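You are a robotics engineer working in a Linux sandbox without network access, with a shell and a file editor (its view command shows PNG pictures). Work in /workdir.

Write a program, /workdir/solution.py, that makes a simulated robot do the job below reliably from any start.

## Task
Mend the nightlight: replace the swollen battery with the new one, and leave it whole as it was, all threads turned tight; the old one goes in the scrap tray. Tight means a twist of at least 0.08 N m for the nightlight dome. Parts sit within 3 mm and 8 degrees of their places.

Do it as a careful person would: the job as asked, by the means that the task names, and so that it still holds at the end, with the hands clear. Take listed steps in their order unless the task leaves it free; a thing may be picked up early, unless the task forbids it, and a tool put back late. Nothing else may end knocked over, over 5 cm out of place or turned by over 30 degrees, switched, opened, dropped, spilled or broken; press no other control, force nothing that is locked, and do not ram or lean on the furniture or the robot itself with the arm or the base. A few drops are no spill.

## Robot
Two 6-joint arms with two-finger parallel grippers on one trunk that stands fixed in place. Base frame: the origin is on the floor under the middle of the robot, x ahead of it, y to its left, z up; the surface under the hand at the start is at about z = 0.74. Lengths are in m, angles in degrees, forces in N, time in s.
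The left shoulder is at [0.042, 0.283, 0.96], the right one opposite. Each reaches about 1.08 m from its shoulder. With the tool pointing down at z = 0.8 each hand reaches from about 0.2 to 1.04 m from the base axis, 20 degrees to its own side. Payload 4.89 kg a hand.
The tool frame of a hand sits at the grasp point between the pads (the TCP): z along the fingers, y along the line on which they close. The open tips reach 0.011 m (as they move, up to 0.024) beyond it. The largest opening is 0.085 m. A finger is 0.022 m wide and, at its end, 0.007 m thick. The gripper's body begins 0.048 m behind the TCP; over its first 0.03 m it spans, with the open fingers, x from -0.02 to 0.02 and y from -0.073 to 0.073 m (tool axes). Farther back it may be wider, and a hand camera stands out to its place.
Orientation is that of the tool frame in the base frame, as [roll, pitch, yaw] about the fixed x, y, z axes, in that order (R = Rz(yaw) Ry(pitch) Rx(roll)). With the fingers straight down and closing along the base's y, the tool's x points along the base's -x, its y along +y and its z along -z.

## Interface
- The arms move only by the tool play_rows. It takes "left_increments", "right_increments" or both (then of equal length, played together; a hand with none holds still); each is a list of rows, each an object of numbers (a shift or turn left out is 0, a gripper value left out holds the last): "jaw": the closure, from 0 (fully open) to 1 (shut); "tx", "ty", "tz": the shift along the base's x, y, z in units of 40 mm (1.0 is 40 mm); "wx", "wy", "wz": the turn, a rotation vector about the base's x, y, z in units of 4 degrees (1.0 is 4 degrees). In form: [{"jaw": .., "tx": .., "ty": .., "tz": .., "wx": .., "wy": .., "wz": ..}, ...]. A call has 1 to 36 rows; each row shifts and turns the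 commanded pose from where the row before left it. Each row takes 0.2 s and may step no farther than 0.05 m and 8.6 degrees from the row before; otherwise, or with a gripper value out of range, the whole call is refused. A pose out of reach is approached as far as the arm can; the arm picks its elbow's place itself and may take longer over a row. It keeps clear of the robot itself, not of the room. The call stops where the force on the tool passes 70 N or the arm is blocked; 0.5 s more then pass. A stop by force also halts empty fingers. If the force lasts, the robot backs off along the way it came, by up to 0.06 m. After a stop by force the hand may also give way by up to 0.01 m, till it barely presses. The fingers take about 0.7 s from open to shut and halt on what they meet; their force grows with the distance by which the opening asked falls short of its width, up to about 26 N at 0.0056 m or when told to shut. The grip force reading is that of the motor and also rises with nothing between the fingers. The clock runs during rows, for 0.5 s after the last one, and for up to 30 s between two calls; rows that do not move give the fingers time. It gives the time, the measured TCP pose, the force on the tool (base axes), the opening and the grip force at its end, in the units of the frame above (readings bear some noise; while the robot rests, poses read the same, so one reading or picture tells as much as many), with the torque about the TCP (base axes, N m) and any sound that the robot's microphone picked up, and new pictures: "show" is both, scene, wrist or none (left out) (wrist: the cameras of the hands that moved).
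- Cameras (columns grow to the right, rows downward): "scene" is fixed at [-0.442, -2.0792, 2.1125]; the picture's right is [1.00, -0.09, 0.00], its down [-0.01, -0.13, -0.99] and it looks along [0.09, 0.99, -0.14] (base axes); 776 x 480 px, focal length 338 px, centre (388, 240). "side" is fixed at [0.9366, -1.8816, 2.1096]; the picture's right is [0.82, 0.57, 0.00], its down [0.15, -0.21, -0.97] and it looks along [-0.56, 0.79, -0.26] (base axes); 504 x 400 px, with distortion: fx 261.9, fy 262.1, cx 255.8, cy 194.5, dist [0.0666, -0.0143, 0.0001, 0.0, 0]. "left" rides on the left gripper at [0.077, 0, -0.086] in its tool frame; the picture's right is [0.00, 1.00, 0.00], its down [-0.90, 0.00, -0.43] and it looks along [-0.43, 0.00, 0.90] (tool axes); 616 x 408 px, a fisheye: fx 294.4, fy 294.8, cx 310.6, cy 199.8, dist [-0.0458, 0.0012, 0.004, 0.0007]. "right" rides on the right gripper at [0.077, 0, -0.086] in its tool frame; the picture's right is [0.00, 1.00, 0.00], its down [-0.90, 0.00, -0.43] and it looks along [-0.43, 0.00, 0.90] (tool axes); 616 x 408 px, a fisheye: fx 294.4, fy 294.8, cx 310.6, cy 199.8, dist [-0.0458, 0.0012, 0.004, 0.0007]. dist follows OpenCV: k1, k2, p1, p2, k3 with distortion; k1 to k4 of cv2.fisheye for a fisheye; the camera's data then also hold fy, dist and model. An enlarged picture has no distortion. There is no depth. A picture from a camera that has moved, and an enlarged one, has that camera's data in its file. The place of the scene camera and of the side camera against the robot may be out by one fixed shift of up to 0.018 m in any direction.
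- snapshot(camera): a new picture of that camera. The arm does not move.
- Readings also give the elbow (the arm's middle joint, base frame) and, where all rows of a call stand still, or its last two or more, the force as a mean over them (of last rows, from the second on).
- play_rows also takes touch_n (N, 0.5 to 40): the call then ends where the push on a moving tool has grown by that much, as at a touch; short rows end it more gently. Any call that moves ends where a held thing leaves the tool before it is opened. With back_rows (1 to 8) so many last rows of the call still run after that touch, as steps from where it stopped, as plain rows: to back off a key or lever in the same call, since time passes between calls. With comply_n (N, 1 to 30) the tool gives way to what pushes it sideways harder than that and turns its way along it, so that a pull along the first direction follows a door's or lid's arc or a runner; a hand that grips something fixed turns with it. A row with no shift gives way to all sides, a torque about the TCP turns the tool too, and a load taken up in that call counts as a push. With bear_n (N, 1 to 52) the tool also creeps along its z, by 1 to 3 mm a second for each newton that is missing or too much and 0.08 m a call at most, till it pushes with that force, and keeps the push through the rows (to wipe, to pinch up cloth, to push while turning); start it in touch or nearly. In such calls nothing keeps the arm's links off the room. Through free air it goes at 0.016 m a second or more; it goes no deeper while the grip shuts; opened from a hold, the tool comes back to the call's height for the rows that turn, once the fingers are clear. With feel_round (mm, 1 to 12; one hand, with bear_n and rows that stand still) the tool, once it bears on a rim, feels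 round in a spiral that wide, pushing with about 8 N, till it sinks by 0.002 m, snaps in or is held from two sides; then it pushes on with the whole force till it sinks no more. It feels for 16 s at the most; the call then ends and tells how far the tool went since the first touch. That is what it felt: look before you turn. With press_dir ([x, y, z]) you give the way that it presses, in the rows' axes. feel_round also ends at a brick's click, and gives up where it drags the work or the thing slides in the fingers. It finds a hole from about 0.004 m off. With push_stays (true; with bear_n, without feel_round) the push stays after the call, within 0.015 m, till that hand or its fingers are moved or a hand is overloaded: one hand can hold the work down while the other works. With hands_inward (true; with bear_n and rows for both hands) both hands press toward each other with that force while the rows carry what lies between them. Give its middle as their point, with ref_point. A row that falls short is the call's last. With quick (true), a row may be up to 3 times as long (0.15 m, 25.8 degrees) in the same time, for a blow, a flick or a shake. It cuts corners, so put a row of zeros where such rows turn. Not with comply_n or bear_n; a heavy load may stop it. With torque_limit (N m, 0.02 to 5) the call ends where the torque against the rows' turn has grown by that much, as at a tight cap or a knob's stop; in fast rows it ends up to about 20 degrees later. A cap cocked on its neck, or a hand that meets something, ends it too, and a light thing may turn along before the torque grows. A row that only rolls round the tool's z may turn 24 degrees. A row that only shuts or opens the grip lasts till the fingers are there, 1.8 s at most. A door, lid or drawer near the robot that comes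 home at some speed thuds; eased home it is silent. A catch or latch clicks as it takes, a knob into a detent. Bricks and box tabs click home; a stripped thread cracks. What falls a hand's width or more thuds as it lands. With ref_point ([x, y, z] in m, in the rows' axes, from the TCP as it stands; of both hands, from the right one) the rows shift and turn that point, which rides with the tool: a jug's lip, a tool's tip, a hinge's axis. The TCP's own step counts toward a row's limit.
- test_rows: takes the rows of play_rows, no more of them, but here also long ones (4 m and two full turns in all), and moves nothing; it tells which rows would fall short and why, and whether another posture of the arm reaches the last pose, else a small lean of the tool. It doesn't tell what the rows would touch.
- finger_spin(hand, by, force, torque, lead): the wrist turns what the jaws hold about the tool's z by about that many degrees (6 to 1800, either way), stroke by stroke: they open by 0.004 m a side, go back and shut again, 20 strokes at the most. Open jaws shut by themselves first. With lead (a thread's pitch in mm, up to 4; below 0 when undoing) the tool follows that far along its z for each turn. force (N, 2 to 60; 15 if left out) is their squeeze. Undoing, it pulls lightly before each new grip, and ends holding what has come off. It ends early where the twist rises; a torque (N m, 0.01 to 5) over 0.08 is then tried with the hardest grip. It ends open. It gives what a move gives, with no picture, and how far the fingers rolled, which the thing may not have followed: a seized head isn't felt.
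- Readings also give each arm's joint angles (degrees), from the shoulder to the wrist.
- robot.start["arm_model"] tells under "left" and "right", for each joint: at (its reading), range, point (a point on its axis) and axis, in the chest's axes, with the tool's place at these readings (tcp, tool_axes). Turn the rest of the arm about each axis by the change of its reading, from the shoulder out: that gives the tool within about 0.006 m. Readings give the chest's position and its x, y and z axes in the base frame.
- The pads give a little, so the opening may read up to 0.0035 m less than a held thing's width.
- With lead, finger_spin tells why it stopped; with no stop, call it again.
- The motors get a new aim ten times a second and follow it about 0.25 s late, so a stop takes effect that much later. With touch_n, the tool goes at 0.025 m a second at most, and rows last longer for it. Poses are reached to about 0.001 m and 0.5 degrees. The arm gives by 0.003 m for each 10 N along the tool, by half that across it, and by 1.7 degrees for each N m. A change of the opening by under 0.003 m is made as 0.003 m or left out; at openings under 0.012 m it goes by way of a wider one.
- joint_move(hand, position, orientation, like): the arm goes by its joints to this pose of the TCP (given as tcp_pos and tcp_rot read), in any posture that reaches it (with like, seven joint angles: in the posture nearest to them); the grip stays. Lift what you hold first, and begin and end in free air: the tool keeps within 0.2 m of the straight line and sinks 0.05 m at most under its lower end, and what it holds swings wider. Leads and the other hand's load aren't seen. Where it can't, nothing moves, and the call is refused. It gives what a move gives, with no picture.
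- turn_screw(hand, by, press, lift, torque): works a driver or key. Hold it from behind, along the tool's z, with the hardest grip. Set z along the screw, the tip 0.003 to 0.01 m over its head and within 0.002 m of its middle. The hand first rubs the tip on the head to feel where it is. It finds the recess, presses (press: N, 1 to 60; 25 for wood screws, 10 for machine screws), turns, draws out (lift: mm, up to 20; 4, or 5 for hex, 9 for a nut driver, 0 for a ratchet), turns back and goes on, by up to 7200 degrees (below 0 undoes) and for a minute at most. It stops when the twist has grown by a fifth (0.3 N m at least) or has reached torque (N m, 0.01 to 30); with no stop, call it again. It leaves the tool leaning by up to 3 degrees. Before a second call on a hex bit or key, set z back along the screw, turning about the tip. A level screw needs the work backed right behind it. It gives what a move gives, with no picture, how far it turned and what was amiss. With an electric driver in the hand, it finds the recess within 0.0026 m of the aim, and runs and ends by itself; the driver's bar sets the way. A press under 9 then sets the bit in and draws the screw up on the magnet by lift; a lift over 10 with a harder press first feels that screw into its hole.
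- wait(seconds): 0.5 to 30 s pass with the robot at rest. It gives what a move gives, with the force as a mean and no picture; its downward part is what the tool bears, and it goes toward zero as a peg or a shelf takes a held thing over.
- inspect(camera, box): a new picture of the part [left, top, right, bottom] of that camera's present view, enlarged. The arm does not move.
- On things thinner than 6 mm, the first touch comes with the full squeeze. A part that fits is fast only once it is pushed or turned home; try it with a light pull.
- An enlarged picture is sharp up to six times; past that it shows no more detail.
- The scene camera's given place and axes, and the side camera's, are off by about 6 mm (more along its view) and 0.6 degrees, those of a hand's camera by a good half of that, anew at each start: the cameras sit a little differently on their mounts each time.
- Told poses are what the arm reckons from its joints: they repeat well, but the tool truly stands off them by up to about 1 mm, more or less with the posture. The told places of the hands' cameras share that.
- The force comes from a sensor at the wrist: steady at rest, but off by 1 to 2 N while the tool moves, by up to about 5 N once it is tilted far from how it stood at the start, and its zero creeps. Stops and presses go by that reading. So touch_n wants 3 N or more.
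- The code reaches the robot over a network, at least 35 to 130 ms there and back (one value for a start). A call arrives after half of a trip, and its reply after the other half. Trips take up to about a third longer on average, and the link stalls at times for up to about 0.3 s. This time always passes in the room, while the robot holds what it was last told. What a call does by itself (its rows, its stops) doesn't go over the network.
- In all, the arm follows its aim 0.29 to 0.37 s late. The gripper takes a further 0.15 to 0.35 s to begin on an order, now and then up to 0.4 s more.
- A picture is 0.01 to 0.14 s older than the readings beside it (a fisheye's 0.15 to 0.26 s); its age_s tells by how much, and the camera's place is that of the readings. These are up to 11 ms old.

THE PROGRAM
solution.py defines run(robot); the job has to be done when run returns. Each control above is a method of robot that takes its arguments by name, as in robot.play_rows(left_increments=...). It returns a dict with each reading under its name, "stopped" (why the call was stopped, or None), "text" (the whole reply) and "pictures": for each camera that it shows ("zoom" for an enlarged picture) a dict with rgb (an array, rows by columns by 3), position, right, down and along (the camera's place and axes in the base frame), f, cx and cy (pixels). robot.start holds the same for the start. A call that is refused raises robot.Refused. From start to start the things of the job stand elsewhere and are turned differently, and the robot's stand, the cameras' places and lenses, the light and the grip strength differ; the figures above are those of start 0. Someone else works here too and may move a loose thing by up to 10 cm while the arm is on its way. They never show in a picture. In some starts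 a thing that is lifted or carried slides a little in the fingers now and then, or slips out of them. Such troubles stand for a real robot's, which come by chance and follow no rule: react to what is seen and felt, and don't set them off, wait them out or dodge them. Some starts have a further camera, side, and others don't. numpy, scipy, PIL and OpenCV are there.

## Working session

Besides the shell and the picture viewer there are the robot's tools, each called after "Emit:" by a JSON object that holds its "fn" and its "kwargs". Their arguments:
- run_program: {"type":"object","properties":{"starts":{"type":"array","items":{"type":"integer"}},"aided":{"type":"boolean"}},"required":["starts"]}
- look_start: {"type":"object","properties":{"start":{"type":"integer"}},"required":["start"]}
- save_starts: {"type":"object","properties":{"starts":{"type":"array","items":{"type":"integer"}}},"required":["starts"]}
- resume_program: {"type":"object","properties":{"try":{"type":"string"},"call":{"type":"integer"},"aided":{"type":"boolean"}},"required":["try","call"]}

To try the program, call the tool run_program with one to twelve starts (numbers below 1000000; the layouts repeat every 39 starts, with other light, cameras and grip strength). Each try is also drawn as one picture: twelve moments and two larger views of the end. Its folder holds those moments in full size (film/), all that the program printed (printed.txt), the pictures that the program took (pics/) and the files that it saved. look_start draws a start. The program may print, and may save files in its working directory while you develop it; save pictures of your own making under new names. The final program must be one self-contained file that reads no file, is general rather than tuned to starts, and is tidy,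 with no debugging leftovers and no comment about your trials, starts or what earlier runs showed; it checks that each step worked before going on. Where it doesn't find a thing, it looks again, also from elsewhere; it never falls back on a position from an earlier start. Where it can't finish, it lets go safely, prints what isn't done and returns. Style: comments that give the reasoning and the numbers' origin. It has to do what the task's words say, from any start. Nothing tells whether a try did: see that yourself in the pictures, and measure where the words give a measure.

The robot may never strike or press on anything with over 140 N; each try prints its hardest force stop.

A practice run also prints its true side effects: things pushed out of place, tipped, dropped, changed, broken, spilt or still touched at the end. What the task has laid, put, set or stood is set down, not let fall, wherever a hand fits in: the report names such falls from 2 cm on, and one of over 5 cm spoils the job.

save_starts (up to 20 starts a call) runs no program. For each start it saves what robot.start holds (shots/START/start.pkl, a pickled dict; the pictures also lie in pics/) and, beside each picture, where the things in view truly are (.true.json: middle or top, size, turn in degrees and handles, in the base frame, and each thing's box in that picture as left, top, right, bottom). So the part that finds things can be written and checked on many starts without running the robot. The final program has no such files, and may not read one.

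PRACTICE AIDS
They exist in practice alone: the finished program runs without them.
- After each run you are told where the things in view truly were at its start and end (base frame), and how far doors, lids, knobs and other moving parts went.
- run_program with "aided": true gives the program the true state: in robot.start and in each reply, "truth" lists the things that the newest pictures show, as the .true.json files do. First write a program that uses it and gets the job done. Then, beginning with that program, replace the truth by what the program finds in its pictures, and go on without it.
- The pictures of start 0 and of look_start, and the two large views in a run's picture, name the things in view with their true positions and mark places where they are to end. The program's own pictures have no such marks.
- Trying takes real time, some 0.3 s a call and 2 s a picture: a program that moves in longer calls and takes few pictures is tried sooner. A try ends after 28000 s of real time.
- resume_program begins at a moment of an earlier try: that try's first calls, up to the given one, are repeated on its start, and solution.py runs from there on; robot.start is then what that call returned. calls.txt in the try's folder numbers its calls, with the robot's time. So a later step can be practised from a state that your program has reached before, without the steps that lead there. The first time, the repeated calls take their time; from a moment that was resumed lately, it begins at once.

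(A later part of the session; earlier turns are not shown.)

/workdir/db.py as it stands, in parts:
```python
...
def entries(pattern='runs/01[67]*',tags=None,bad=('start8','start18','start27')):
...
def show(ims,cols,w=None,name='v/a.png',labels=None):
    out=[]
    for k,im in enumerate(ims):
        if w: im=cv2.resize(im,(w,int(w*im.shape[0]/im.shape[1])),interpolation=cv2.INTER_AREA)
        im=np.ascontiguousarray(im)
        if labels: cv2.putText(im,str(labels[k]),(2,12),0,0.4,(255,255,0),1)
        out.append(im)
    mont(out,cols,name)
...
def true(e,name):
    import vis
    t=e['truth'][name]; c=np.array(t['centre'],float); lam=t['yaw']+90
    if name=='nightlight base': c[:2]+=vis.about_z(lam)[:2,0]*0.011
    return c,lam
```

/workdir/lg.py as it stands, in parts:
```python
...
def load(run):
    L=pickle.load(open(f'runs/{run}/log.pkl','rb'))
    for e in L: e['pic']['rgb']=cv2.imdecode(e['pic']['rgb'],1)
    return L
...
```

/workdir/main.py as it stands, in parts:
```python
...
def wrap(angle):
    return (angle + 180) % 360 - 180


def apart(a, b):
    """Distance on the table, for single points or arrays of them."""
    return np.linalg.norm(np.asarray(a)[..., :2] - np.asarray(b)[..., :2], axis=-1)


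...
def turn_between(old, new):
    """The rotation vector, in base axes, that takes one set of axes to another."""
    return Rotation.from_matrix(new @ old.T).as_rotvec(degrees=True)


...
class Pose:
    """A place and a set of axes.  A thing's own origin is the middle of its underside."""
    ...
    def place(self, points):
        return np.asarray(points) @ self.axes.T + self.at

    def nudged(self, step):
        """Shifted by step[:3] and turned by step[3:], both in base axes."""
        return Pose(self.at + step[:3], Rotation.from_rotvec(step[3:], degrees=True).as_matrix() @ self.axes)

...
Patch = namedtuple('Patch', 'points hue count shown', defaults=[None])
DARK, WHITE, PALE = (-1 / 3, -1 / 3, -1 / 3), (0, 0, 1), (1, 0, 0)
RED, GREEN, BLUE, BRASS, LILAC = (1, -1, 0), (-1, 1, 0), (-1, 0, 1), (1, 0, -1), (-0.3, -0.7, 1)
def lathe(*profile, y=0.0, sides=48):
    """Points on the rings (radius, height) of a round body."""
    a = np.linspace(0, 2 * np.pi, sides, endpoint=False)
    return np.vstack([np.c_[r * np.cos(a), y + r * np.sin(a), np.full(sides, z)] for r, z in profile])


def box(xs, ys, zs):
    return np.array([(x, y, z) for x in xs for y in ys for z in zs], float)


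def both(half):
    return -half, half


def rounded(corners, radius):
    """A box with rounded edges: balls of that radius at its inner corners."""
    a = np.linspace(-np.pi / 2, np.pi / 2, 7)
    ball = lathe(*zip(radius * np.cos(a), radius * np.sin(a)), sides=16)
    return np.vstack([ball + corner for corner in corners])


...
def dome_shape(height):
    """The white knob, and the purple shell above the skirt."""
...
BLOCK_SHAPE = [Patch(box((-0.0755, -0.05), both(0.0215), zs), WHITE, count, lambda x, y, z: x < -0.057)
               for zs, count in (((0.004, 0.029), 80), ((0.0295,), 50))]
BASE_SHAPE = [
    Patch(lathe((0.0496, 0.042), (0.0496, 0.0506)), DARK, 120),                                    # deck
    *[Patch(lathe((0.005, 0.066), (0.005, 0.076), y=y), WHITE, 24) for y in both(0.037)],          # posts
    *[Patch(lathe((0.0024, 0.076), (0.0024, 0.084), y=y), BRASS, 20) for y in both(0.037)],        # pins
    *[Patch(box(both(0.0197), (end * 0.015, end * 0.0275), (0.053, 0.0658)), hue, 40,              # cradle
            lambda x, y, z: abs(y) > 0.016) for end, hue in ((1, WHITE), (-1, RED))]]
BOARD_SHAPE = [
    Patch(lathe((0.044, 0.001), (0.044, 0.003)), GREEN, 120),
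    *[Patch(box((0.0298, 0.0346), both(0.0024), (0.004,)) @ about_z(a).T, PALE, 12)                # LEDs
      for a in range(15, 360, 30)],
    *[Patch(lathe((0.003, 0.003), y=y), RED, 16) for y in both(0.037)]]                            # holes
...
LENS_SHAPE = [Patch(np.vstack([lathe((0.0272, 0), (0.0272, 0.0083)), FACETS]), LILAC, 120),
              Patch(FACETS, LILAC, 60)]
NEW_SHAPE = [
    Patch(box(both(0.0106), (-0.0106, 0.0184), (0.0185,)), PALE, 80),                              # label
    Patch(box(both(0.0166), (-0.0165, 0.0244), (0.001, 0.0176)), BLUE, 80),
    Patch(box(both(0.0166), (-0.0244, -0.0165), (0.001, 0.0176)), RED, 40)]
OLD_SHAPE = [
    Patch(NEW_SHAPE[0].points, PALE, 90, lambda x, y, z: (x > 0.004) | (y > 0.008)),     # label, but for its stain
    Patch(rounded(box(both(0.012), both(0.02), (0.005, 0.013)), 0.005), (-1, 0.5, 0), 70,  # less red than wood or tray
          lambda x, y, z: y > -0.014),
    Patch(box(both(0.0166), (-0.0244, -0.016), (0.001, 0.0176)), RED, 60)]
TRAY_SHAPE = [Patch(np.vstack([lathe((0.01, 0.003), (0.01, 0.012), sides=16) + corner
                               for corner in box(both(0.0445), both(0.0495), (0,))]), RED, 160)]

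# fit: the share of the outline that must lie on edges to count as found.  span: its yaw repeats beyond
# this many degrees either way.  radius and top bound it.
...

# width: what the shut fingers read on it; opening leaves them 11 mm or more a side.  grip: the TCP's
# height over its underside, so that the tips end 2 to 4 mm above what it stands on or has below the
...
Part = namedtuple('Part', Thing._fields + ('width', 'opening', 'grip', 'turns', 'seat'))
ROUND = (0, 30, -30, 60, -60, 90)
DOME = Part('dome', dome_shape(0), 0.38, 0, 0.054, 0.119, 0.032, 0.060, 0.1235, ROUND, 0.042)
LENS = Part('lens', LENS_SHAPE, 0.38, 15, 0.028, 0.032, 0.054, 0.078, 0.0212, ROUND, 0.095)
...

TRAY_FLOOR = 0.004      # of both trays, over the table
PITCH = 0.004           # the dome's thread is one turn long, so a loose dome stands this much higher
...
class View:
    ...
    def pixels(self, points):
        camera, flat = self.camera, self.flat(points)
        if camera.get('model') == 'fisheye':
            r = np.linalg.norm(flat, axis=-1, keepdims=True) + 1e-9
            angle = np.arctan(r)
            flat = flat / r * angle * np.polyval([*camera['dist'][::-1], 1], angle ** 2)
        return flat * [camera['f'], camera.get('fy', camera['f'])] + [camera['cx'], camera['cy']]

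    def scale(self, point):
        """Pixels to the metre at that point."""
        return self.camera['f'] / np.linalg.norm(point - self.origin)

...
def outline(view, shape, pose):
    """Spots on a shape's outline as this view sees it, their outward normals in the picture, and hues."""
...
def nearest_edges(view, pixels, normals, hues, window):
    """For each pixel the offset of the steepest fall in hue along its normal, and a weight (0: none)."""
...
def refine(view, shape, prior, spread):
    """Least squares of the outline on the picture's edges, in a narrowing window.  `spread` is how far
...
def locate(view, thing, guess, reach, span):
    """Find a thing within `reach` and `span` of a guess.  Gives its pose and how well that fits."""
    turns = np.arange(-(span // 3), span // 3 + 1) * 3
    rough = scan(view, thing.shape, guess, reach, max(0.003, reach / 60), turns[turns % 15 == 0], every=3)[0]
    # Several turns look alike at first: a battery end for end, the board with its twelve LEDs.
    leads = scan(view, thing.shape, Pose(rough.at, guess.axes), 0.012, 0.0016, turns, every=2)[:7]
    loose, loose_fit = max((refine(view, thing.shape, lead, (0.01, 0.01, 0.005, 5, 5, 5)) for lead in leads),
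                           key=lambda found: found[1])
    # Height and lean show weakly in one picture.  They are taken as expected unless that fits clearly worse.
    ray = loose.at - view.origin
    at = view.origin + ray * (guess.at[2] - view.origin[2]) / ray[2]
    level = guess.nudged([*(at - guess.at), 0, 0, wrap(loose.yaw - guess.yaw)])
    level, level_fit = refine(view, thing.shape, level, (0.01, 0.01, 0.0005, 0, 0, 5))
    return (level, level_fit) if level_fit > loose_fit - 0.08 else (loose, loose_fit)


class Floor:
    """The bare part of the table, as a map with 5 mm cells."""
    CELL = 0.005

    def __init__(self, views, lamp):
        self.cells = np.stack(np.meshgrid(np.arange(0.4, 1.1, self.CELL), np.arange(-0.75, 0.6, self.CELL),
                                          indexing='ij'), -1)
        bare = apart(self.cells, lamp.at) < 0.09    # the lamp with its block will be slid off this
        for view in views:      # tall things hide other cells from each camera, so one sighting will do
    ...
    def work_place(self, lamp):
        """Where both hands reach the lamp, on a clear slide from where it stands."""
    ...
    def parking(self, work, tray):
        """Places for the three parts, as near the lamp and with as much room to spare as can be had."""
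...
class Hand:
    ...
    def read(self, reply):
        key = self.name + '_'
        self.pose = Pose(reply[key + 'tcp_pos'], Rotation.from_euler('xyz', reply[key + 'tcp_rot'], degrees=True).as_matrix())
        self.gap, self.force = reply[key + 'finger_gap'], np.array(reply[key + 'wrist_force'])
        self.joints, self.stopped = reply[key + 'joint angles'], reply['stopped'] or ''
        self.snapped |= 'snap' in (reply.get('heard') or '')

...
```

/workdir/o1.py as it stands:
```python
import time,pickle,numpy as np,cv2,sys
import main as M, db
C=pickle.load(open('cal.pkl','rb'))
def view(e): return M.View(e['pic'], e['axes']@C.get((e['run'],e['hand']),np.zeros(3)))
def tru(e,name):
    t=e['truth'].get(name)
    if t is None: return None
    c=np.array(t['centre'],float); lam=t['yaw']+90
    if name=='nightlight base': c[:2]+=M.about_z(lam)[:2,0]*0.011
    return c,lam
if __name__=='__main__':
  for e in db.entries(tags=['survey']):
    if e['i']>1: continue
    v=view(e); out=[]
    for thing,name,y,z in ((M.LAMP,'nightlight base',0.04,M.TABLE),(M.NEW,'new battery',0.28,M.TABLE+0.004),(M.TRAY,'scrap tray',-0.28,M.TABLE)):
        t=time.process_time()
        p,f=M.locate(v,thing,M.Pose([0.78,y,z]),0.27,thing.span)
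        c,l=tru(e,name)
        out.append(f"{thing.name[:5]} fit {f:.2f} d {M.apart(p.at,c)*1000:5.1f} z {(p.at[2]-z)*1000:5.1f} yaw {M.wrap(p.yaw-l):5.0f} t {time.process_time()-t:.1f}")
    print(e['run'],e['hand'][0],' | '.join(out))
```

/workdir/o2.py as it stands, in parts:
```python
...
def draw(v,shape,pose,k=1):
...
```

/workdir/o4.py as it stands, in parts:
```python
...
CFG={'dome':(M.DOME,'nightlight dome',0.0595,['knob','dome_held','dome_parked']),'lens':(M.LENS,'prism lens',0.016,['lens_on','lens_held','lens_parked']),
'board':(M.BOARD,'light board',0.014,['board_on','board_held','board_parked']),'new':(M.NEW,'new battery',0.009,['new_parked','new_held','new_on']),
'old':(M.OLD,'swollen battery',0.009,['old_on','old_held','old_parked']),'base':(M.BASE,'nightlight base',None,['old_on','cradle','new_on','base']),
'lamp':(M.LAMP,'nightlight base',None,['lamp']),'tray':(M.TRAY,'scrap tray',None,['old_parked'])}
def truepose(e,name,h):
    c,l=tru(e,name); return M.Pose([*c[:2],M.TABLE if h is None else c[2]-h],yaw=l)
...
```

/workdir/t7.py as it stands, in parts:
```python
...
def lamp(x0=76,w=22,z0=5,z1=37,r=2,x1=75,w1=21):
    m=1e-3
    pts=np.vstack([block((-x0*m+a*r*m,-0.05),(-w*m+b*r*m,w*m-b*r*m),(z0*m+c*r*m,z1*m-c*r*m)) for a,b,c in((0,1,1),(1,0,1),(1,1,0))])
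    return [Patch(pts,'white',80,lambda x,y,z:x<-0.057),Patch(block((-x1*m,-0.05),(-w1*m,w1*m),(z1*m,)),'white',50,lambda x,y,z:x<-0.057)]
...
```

View /workdir/v/a.png

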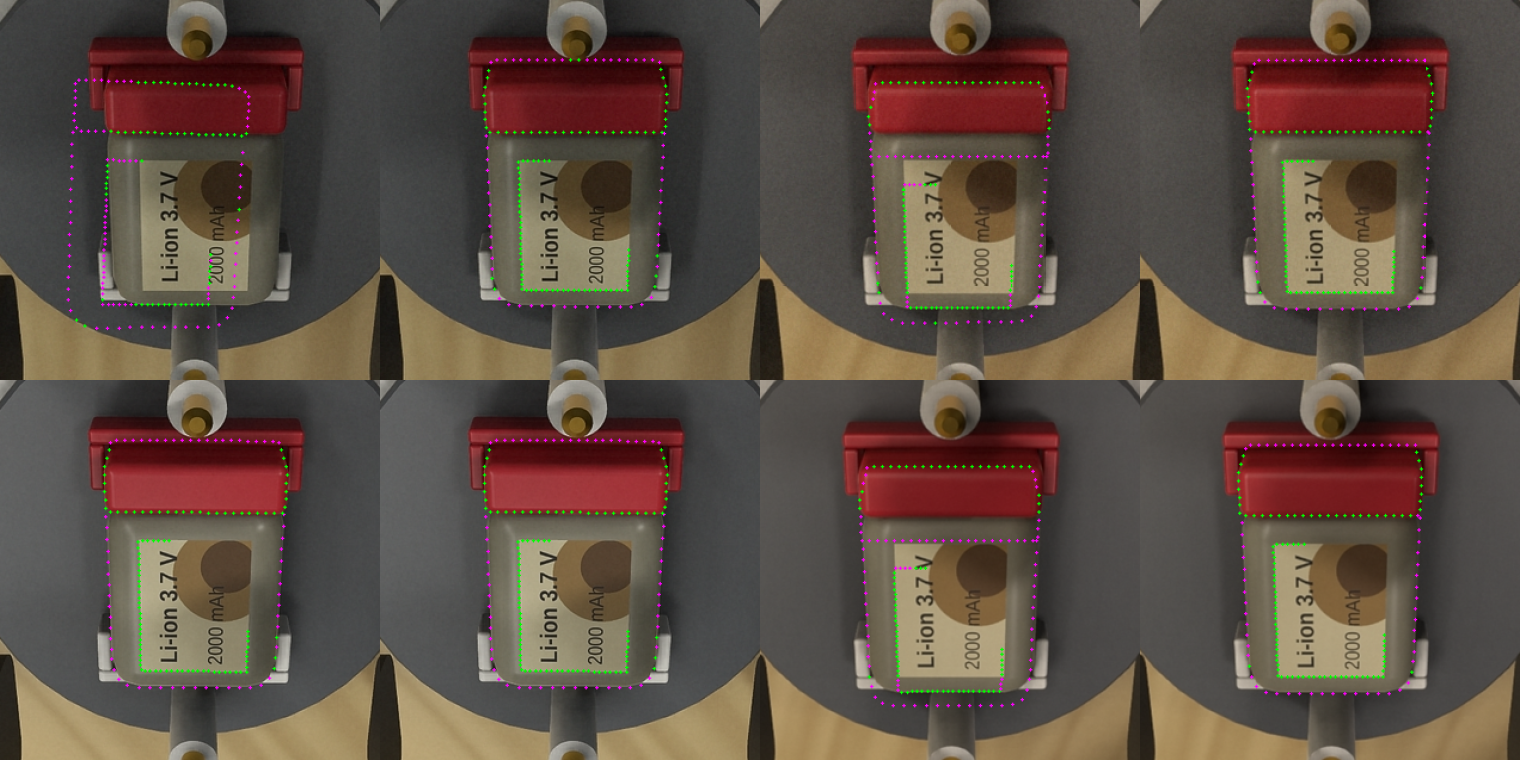

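```bash
cd /workdir && python3 - <<'EOF'
s=open('main.py').read()
old=s[s.index("OLD_SHAPE = ["):s.index("TRAY_SHAPE =")]
new='''OLD_SHAPE = [
    Patch(NEW_SHAPE[0].points, PALE, 110, lambda x, y, z: (x > 0.004) | (y > 0.008)),    # label, but for its stain
    Patch(rounded(box(both(0.012), both(0.02), (0.005, 0.013)), 0.005), GREEN, 50, lambda x, y, z: y > -0.014),
    Patch(box(both(0.0163), (-0.0242, -0.016), (0.0176,)), RED, 60)]
'''
s=s.replace(old,new)
open('main.py','w').write(s)
EOF
python3 o4.py old
```

```text
old   old_on       n 11 mean [0.9 0.5 0.1 0.1 1.7] sd [0.8 0.8 1.9 0.5 3.5] max [2.8 1.7 4.1 1.4 9.2] fit 0.64 min 0.59 t 0.3
old   old_held     n 22 mean [-1.8 -0.7  0.3  0.2  1.1] sd [8.3 3.2 2.  0.7 3.3] max [38.8 15.2  5.3  2.3 15. ] fit 0.67 min 0.38 t 0.3
old   old_parked   n 11 mean [ 0.7  0.  -0.9 -0.2  0. ] sd [0.6 0.6 0.4 0.2 0. ] max [1.8 1.2 1.3 0.5 0. ] fit 0.78 min 0.76 t 0.3
```

```bash
cd /workdir && sed -i 's/level_fit > loose_fit - 0.08/level_fit > loose_fit - 0.12/' main.py && python3 o4.py old && cat > o6.py <<'EOF'
import numpy as np,cv2,sys
import main as M, db
from o1 import view,tru
from o4 import CFG,truepose
# false fits: look for a thing in close-ups of other things
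R={}
for e in db.entries('runs/017_start1*',tags=['dome_parked','lens_parked','board_parked','old_parked','new_parked','new_on','board_on','lens_on','knob','old_on','cradle']):
    v=view(e); own={'dome':'dome','knob':'dome','lens':'lens','board':'board','old':'old','new':'new','cradle':'none'}[e['tag'].split('_')[0]]
    for k,(thing,name,h,_) in CFG.items():
        if k in('lamp',own): continue
        if k=='base' and 'parked' not in e['tag']: continue
        if k=='tray' and own=='old': continue
        z=e['pos'][2]-0.05-getattr(thing,'grip',0.08)
        for g in (M.Pose([*e['pos'][:2],z]),M.Pose([*(e['pos'][:2]+[0.07,0.0]),z])):
            p,f=M.locate(v,thing,g,0.03,thing.span); R.setdefault(k,[]).append((round(float(f),2),e['tag']))
for k,r in R.items(): print(k,len(r),sorted(r)[::-1][:7])
EOF
python3 o6.py
```

```text
old   old_on       n 11 mean [0.9 0.5 0.1 0.1 1.7] sd [0.8 0.8 1.9 0.5 3.5] max [2.8 1.7 4.1 1.4 9.2] fit 0.64 min 0.59 t 0.3
old   old_held     n 22 mean [-1.4 -0.7 -0.2  0.   0.7] sd [8.2 3.2 1.2 0.4 3.1] max [38.8 15.2  3.3  1.5 15. ] fit 0.66 min 0.38 t 0.3
old   old_parked   n 11 mean [ 0.7  0.  -0.9 -0.2  0. ] sd [0.6 0.6 0.4 0.2 0. ] max [1.8 1.2 1.3 0.5 0. ] fit 0.78 min 0.76 t 0.3
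lens 144 [(0.37, 'dome_parked'), (0.34, 'dome_parked'), (0.33, 'knob'), (0.32, 'dome_parked'), (0.3, 'dome_parked'), (0.29, 'knob'), (0.29, 'dome_parked')]
board 142 [(0.69, 'lens_on'), (0.68, 'lens_on'), (0.68, 'lens_on'), (0.67, 'lens_on'), (0.67, 'lens_on'), (0.66, 'lens_on'), (0.65, 'lens_on')]
new 154 [(0.57, 'old_parked'), (0.51, 'old_parked'), (0.49, 'old_parked'), (0.49, 'old_parked'), (0.41, 'old_parked'), (0.34, 'cradle'), (0.32, 'old_on')]
old 164 [(0.92, 'new_parked'), (0.92, 'new_parked'), (0.92, 'new_parked'), (0.92, 'new_on'), (0.92, 'new_on'), (0.91, 'new_parked'), (0.91, 'new_parked')]
tray 164 [(0.26, 'dome_parked'), (0.26, 'dome_parked'), (0.24, 'knob'), (0.24, 'dome_parked'), (0.22, 'lens_on'), (0.21, 'dome_parked'), (0.19, 'new_on')]
base 82 [(0.27, 'dome_parked'), (0.26, 'dome_parked'), (0.25, 'dome_parked'), (0.25, 'board_parked'), (0.24, 'board_parked'), (0.23, 'dome_parked'), (0.23, 'dome_parked')]
dome 142 [(0.27, 'lens_on'), (0.26, 'lens_on'), (0.25, 'lens_on'), (0.24, 'lens_on'), (0.23, 'lens_on'), (0.23, 'lens_on'), (0.21, 'lens_on')]
```

```bash
cd /workdir && cat > o7.py <<'EOF'
import numpy as np,cv2,sys
import main as M, db
from main import *
from o1 import view,tru
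from o4 import truepose
from o2 import draw
def shape(lx=10.6,ly0=-10.6,ly1=18.4,lz=18.5,cx=16.3,cy0=-24.2,cy1=-16,cz=17.6,bx=12,by=20,br=5,sx=-7,sy=-4.5,sr=11.3):
    lx,ly0,ly1,lz,cx,cy0,cy1,cz,bx,by,br,sx,sy,sr=np.array([lx,ly0,ly1,lz,cx,cy0,cy1,cz,bx,by,br,sx,sy,sr])/1000
    return [Patch(box(both(lx),(ly0,ly1),(lz,)),PALE,110,lambda x,y,z:(x>0.004)|(y>0.008)),
    Patch(rounded(box(both(bx),both(by),(br,0.018-br)),br),GREEN,50,lambda x,y,z:y>-0.014),
    Patch(box(both(cx),(cy0,cy1),(cz,)),RED,60),
    Patch(lathe((sr,lz),y=sy)+[sx,0,0],(0,0,-1),60,lambda x,y,z:(x>-0.009)&(y>-0.009))]
import inspect
par={k:float(v.default) for k,v in inspect.signature(shape).parameters.items()}
E=[(view(e),truepose(e,'swollen battery',0.009)) for e in db.entries(tags=['old_on','old_parked'])]
def run(par):
    sh=shape(**par); out=[]
    for v,t in E:
        p,f=refine(v,sh,t,(0.01,0.01,0.0001,0,0,5))
        sp,n,h=outline(v,sh,p); off,w=nearest_edges(v,v.pixels(p.place(sp)),n,h,0.001*v.scale(p.at))
        out.append((p,f,np.mean(np.where(w>0,np.minimum(abs(off)/v.scale(p.at)*1000,0.7),0.7))))
    return out
cost=lambda par:np.mean([o[2] for o in run(par)])
c=cost(par)
for st in (0.5,0.2):
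  for rep in range(2):
    for j in par:
        if j in('lz','cz'): continue
        for s in (1,-1):
            moved=False
            while True:
                y={**par,j:round(par[j]+s*st,2)}; cy=cost(y)
                if cy<c-1e-4: par,c,moved=y,cy,True
                else: break
            if moved: break
  print(par,c,flush=True)
out=run(par)
err=np.array([np.r_[t.axes.T@(p.at-t.at)*1000,f] for (v,t),(p,f,_) in zip(E,out)]); print(err[::2].mean(0).round(2),err[1::2].mean(0).round(2))
ims=[]
for (v,t),(p,f,_) in zip(E,out):
    u,w=v.pixels(t.at+[0,0,0.01]).astype(int); n=int(0.04*v.scale(t.at)); ims.append(draw(v,shape(**par),p)[w-n:w+n,u-n:u+n])
db.show(ims[:4],4,380)
EOF
time python3 o7.py
```

```text
{'lx': 10.6, 'ly0': -11.1, 'ly1': 17.9, 'lz': 18.5, 'cx': 16.3, 'cy0': -23.7, 'cy1': -16.0, 'cz': 17.6, 'bx': 11.5, 'by': 19.0, 'br': 5.0, 'sx': -7.0, 'sy': -4.5, 'sr': 11.3} 0.2542538465347674
{'lx': 10.6, 'ly0': -10.9, 'ly1': 18.1, 'lz': 18.5, 'cx': 16.5, 'cy0': -23.5, 'cy1': -16.0, 'cz': 17.6, 'bx': 11.5, 'by': 19.2, 'br': 5.0, 'sx': -7.0, 'sy': -4.3, 'sr': 11.3} 0.24692099809192294
[-0.38  0.47 -0.02  0.67] [-0.03  0.46 -0.04  0.83]
real	0m14.361s
user	0m14.355s
sys	0m0.180s
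```

View /workdir/v/a.png

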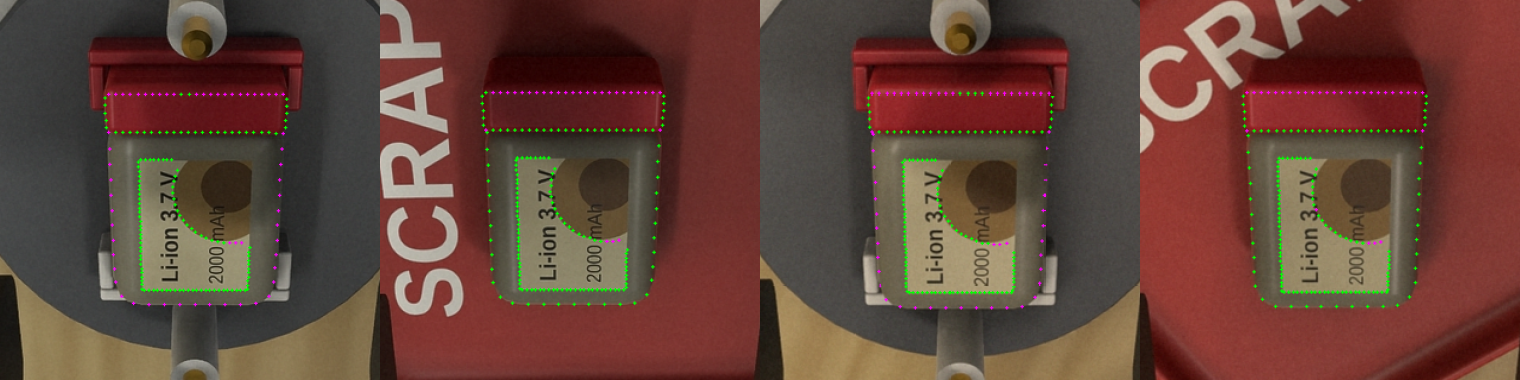

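```bash
cd /workdir && python3 - <<'EOF'
s=open('main.py').read()
old=s[s.index("NEW_SHAPE = ["):s.index("TRAY_SHAPE =")]
new='''LABEL = box(both(0.0106), (-0.0106, 0.0184), (0.0185,))
NEW_SHAPE = [
    Patch(LABEL, PALE, 80),
    Patch(box(both(0.0166), (-0.0165, 0.0244), (0.001, 0.0176)), BLUE, 80),
    Patch(box(both(0.0166), (-0.0244, -0.0165), (0.001, 0.0176)), RED, 40)]
OLD_SHAPE = [
    Patch(LABEL, PALE, 110, lambda x, y, z: (x > 0.004) | (y > 0.008)),
    Patch(lathe((0.0113, 0.0185)) - [0.007, 0.004, 0], DARK, 80, lambda x, y, z: np.minimum(x, y) > -0.008),  # stain
    Patch(rounded(box(both(0.0116), both(0.0195), (0.005, 0.013)), 0.005), GREEN, 50, lambda x, y, z: y > -0.014),
    Patch(box(both(0.0165), (-0.0235, -0.0157), (0.0176,)), RED, 60, lambda x, y, z: y > -0.023)]
'''
s=s.replace(old,new)
old=s[s.index("    # Height and lean show weakly"):s.index("class Floor")]
new='''    # Height and lean show only weakly in one picture.  Where they come out as expected, within what the
    # thing's outline can tell, taking them as known steadies the fit.
    ray = loose.at - view.origin
    at = view.origin + ray * (guess.at[2] - view.origin[2]) / ray[2]
    level = guess.nudged([*(at - guess.at), 0, 0, wrap(loose.yaw - guess.yaw)])
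    level, level_fit = refine(view, thing.shape, level, (0.01, 0.01, 0.0005, 0, 0, 5))
    doubt = thing.doubt * max(1, np.linalg.norm(ray) / 0.18) ** 2     # it grows with the square of the distance
    astray = max(abs(loose.at[2] - guess.at[2]) * 1000, np.linalg.norm(turn_between(guess.axes, loose.axes)[:2]))
    return (level, level_fit) if astray < doubt and level_fit > loose_fit - 0.15 else (loose, loose_fit)


'''
s=s.replace(old,new)
old=s[s.index("# fit: the share"):s.index("# width: what the shut")]
new='''# fit: the share of the outline that must lie on edges to count as found.  doubt: by how many mm and
# degrees height and lean may come out wrong in a close-up.  span: its yaw repeats beyond this many
# degrees either way.  radius and top bound it.
Thing = namedtuple('Thing', 'name shape fit doubt span radius top')
LAMP = Thing('nightlight', dome_shape(0.042) + BLOCK_SHAPE, 0.4, 5, 180, 0.054, 0.161)
BASE = Thing('lamp base', BASE_SHAPE, 0.4, 5, 180, 0.054, 0.085)
TRAY = Thing('scrap tray', TRAY_SHAPE, 0.4, 5, 90, 0.08, 0.013)

'''
s=s.replace(old,new)
old=s[s.index("DOME = Part("):s.index("TRAY_FLOOR =")]
new='''DOME = Part('dome', dome_shape(0), 0.34, 2.5, 0, 0.054, 0.119, 0.032, 0.060, 0.1235, ROUND, 0.042)
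LENS = Part('lens', LENS_SHAPE, 0.4, 16, 15, 0.028, 0.032, 0.054, 0.078, 0.0212, ROUND, 0.095)
BOARD = Part('light board', BOARD_SHAPE, 0.5, 2, 90, 0.044, 0.028, 0.024, 0.048, 0.028, ROUND, 0.076)
OLD = Part('swollen battery', OLD_SHAPE, 0.5, 8, 180, 0.03, 0.018, 0.034, 0.056, 0.0275, (90, -90), 0.053)
NEW = Part('new battery', NEW_SHAPE, 0.62, 2, 180, 0.03, 0.018, 0.034, 0.056, 0.0275, (-90, 90), 0.053)

'''
s=s.replace(old,new)
open('main.py','w').write(s)
EOF
(python3 o4.py old tray dome lens > v/1.txt &  python3 o4.py board new base lamp > v/2.txt; wait); cat v/1.txt v/2.txt
```

```text
old   old_on       n 11 mean [ 0.3  0.4 -0.2 -0.1  0. ] sd [0.6 0.7 0.3 0.2 0. ] max [1.3 1.7 0.8 0.4 0. ] fit 0.77 min 0.77 t 0.3
old   old_held     n 22 mean [ 0.2  0.  -0.3  0.   0. ] sd [0.5 0.6 0.5 0.2 0. ] max [1.4 1.3 1.1 0.5 0. ] fit 0.82 min 0.65 t 0.3
old   old_parked   n 11 mean [ 0.4  0.  -0.5 -0.1  0. ] sd [0.5 0.6 0.3 0.1 0. ] max [1.4 1.1 1.  0.3 0. ] fit 0.96 min 0.94 t 0.3
tray  old_parked   n 11 mean [-0.3  0.2  1.2 -0.1  0. ] sd [0.4 0.7 0.4 0.3 0. ] max [1.1 1.4 2.3 0.5 0. ] fit 0.72 min 0.60 t 0.1
dome  knob         n 24 mean [ 0.2  0.2 -0.3  0.   0.1] sd [0.7 0.7 0.7 0.  0.4] max [2.  2.8 2.7 0.  2. ] fit 0.73 min 0.40 t 0.0
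dome  dome_held    n 42 mean [-0.2  0.   0.4  0.   0.1] sd [0.6 0.9 0.9 0.  0.5] max [1.8 3.7 5.2 0.  2.9] fit 0.54 min 0.23 t 0.0
dome  dome_parked  n 21 mean [-0.2  0.3  0.4  0.   0. ] sd [0.5 0.4 0.3 0.  0. ] max [1.  1.1 0.9 0.  0. ] fit 0.74 min 0.65 t 0.0
lens  lens_on      n 21 mean [ 0.1  0.1 -0.1  0.   0. ] sd [0.5 0.7 0.3 0.  0. ] max [1.3 1.4 0.7 0.  0. ] fit 0.58 min 0.51 t 0.0
lens  lens_held    n 42 mean [0.3 0.1 0.1 0.  0. ] sd [0.5 0.5 0.4 0.  0. ] max [2.  1.  1.4 0.  0. ] fit 0.63 min 0.46 t 0.0
lens  lens_parked  n 21 mean [ 0.1 -0.1  0.   0.   0. ] sd [0.5 0.5 0.3 0.  0. ] max [1.6 1.  0.8 0.  0. ] fit 0.55 min 0.48 t 0.0
board board_on     n 21 mean [ 0.1  0.1 -0.  -0.   0. ] sd [0.5 0.5 0.4 0.3 0. ] max [1.3 1.2 1.  0.5 0. ] fit 0.89 min 0.84 t 0.3
board board_held   n 42 mean [ 0.2  0.1 -0.1 -0.1  0. ] sd [0.4 0.5 0.5 0.3 0. ] max [0.9 1.4 1.3 0.7 0. ] fit 0.83 min 0.79 t 0.3
board board_parked n 23 mean [ 0.   0.2 -0.2 -0.1  0. ] sd [0.4 0.7 0.3 0.3 0. ] max [0.8 1.4 0.6 0.5 0. ] fit 0.98 min 0.68 t 0.3
new   new_parked   n 11 mean [ 0.  -0.3 -0.   0.1  0. ] sd [0.6 0.3 0.3 0.3 0. ] max [0.9 0.8 0.5 0.8 0. ] fit 0.90 min 0.88 t 0.3
new   new_held     n 22 mean [ 0.3 -0.  -0.3  0.1  0. ] sd [0.6 0.4 0.4 0.2 0. ] max [1.1 1.1 1.  0.6 0. ] fit 0.84 min 0.82 t 0.3
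new   new_on       n 22 mean [0.1 0.1 0.  0.  0. ] sd [0.5 0.6 0.4 0.4 0. ] max [0.9 1.5 0.9 0.9 0. ] fit 0.83 min 0.77 t 0.3
base  old_on       n 11 mean [-0.1  0.2  0.2 -0.   0. ] sd [0.5 0.6 0.4 0.2 0. ] max [1.1 1.  1.2 0.5 0. ] fit 0.71 min 0.69 t 0.4
base  cradle       n 11 mean [ 0.4 -0.4 -0.1  0.1  0. ] sd [0.5 0.6 0.2 0.2 0. ] max [1.1 1.4 0.5 0.4 0. ] fit 0.65 min 0.61 t 0.4
base  new_on       n 22 mean [ 0.3 -0.   0.1  0.1  0. ] sd [0.6 0.4 0.4 0.4 0. ] max [1.4 1.  1.1 1.  0. ] fit 0.75 min 0.67 t 0.4
base  base         n 11 mean [ 0.6 -0.3 -0.   0.1  0. ] sd [0.7 0.9 0.3 0.5 0. ] max [2.  1.5 0.7 0.9 0. ] fit 0.55 min 0.50 t 0.4
lamp  lamp         n 28 mean [0.7 0.1 0.1 0.3 0. ] sd [0.8 0.5 0.5 0.5 0. ] max [1.9 1.3 1.4 1.6 0. ] fit 0.65 min 0.56 t 0.4
```

```bash
cd /workdir && cat > o8.py <<'EOF'
import numpy as np,cv2,sys,pickle,json,glob
import main as M, db
from o1 import view,tru
def pic(F,lamp,tray,work,spots):
    im=np.uint8(np.clip(F.room/0.14,0,1)*200+55*(F.room>0))[...,None].repeat(3,-1)
    k=1; im=np.ascontiguousarray(im)
    def px(p): return tuple(np.int32(np.rint((p[:2]-F.cells[0,0])/F.CELL))[::-1].tolist())
    cv2.circle(im,px(lamp.at),10,(255,0,0),1); cv2.circle(im,px(tray.at),3,(255,0,0),-1)
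    if work is not None:
        cv2.circle(im,px(work.at),10,(0,160,0),1)
    for n,p in (spots or {}).items(): cv2.circle(im,px(p.at),{'dome':10,'lens':5}.get(n,9),{'dome':(200,0,200),'lens':(0,100,255)}.get(n,(0,255,0)),-1)
    return im[::-1,::-1]
def one(views,lamp,tray,name):
    F=M.Floor(views,lamp); work=spots=None
    try:
        work=F.work_place(lamp); spots=F.parking(work,tray)
    except M.GiveUp as g: print(name,g)
    return pic(F,lamp,tray,work,spots)
if __name__=='__main__':
    ims=[];lab=[];V={}
    for e in db.entries(tags=['survey']):
        if e['i']>1: continue
        V.setdefault(e['run'],[]).append(view(e))
        if e['i']==1:
            T=[json.load(open(f"shots/{e['run'].split('start')[1]}/pics/000_{c}.true.json")) for c in ('left','right','scene')]
            T={t['name']:t for x in T for t in (x if isinstance(x,list) else x['things'])}
            c,l=tru({'truth':T},'nightlight base'); c2,l2=tru({'truth':T},'scrap tray')
            ims.append(one(V[e['run']],M.Pose([*c[:2],0.74],yaw=l),M.Pose([*c2[:2],0.74]),e['run'])); lab.append(e['run'])
    db.show(ims,4,380,labels=lab)
EOF
python3 o8.py
```

```text
Traceback (most recent call last):
  File "/workdir/o8.py", line 27, in <module>
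    c,l=tru({'truth':T},'nightlight base'); c2,l2=tru({'truth':T},'scrap tray')
                                            ^^^^^
TypeError: cannot unpack non-iterable NoneType object
```

View /workdir/v/a.png

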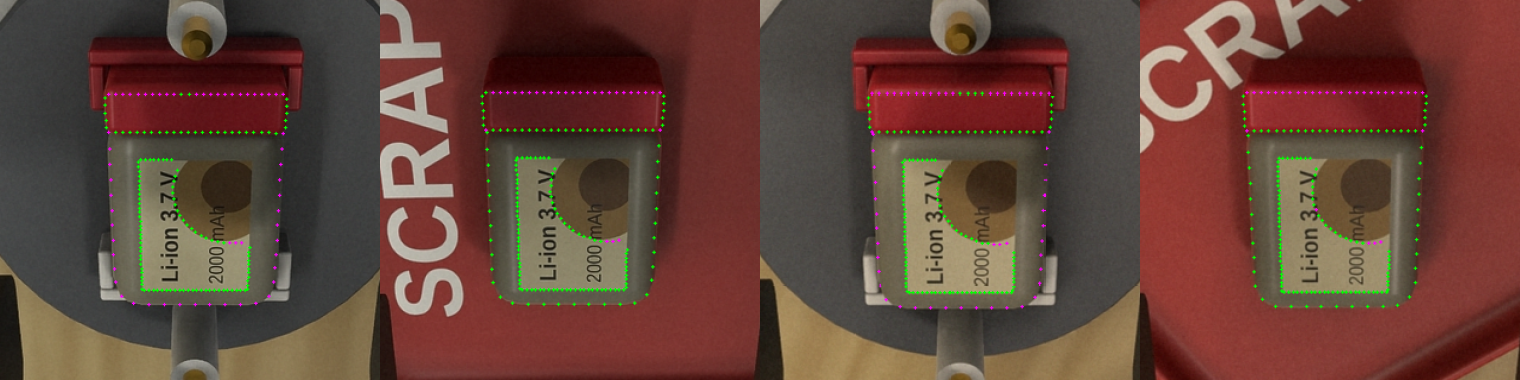

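```bash
cd /workdir && python3 - <<'EOF'
s=open('o8.py').read()
a=s.index("            T=[json"); b=s.index("    db.show")
s=s[:a]+'''            found=[]
            for thing,y,z in ((M.LAMP,0.04,M.TABLE),(M.NEW,0.28,M.TABLE+0.004),(M.TRAY,-0.28,M.TABLE)):
                tries=[M.locate(v,thing,M.Pose([0.78,y,z]),0.27,thing.span) for v in V[e['run']]]
                found.append(max(tries,key=lambda t:t[1])); print(e['run'],thing.name,[(np.round(p.at,3).tolist(),round(p.yaw),round(float(f),2)) for p,f in tries]) if M.apart(tries[0][0].at,tries[1][0].at)>0.01 else None
            ims.append(one(V[e['run']],found[0][0],found[2][0],e['run'])); lab.append(e['run'])
'''+s[b:]
open('o8.py','w').write(s)
EOF
python3 o8.py
```

```text
017_start1 scrap tray [([0.806, -0.337, 0.734], -23, 1.0), ([0.8, -0.322, 0.74], -24, 0.96)]
017_start15 scrap tray [([0.804, -0.334, 0.733], -5, 1.0), ([0.801, -0.321, 0.74], -6, 0.93)]
017_start17 scrap tray [([0.896, -0.408, 0.736], 19, 0.99), ([0.895, -0.397, 0.74], 19, 0.95)]
017_start22 scrap tray [([0.816, -0.259, 0.734], -11, 0.97), ([0.81, -0.248, 0.74], -11, 0.97)]
017_start3 scrap tray [([0.793, -0.348, 0.736], 11, 0.96), ([0.79, -0.334, 0.74], 11, 0.88)]
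017_start33 scrap tray [([0.798, -0.303, 0.734], -3, 1.0), ([0.795, -0.294, 0.74], -3, 0.91)]
017_start7 new battery [([0.816, 0.39, 0.744], 4, 0.76), ([0.813, 0.38, 0.744], -2, 0.51)]
```

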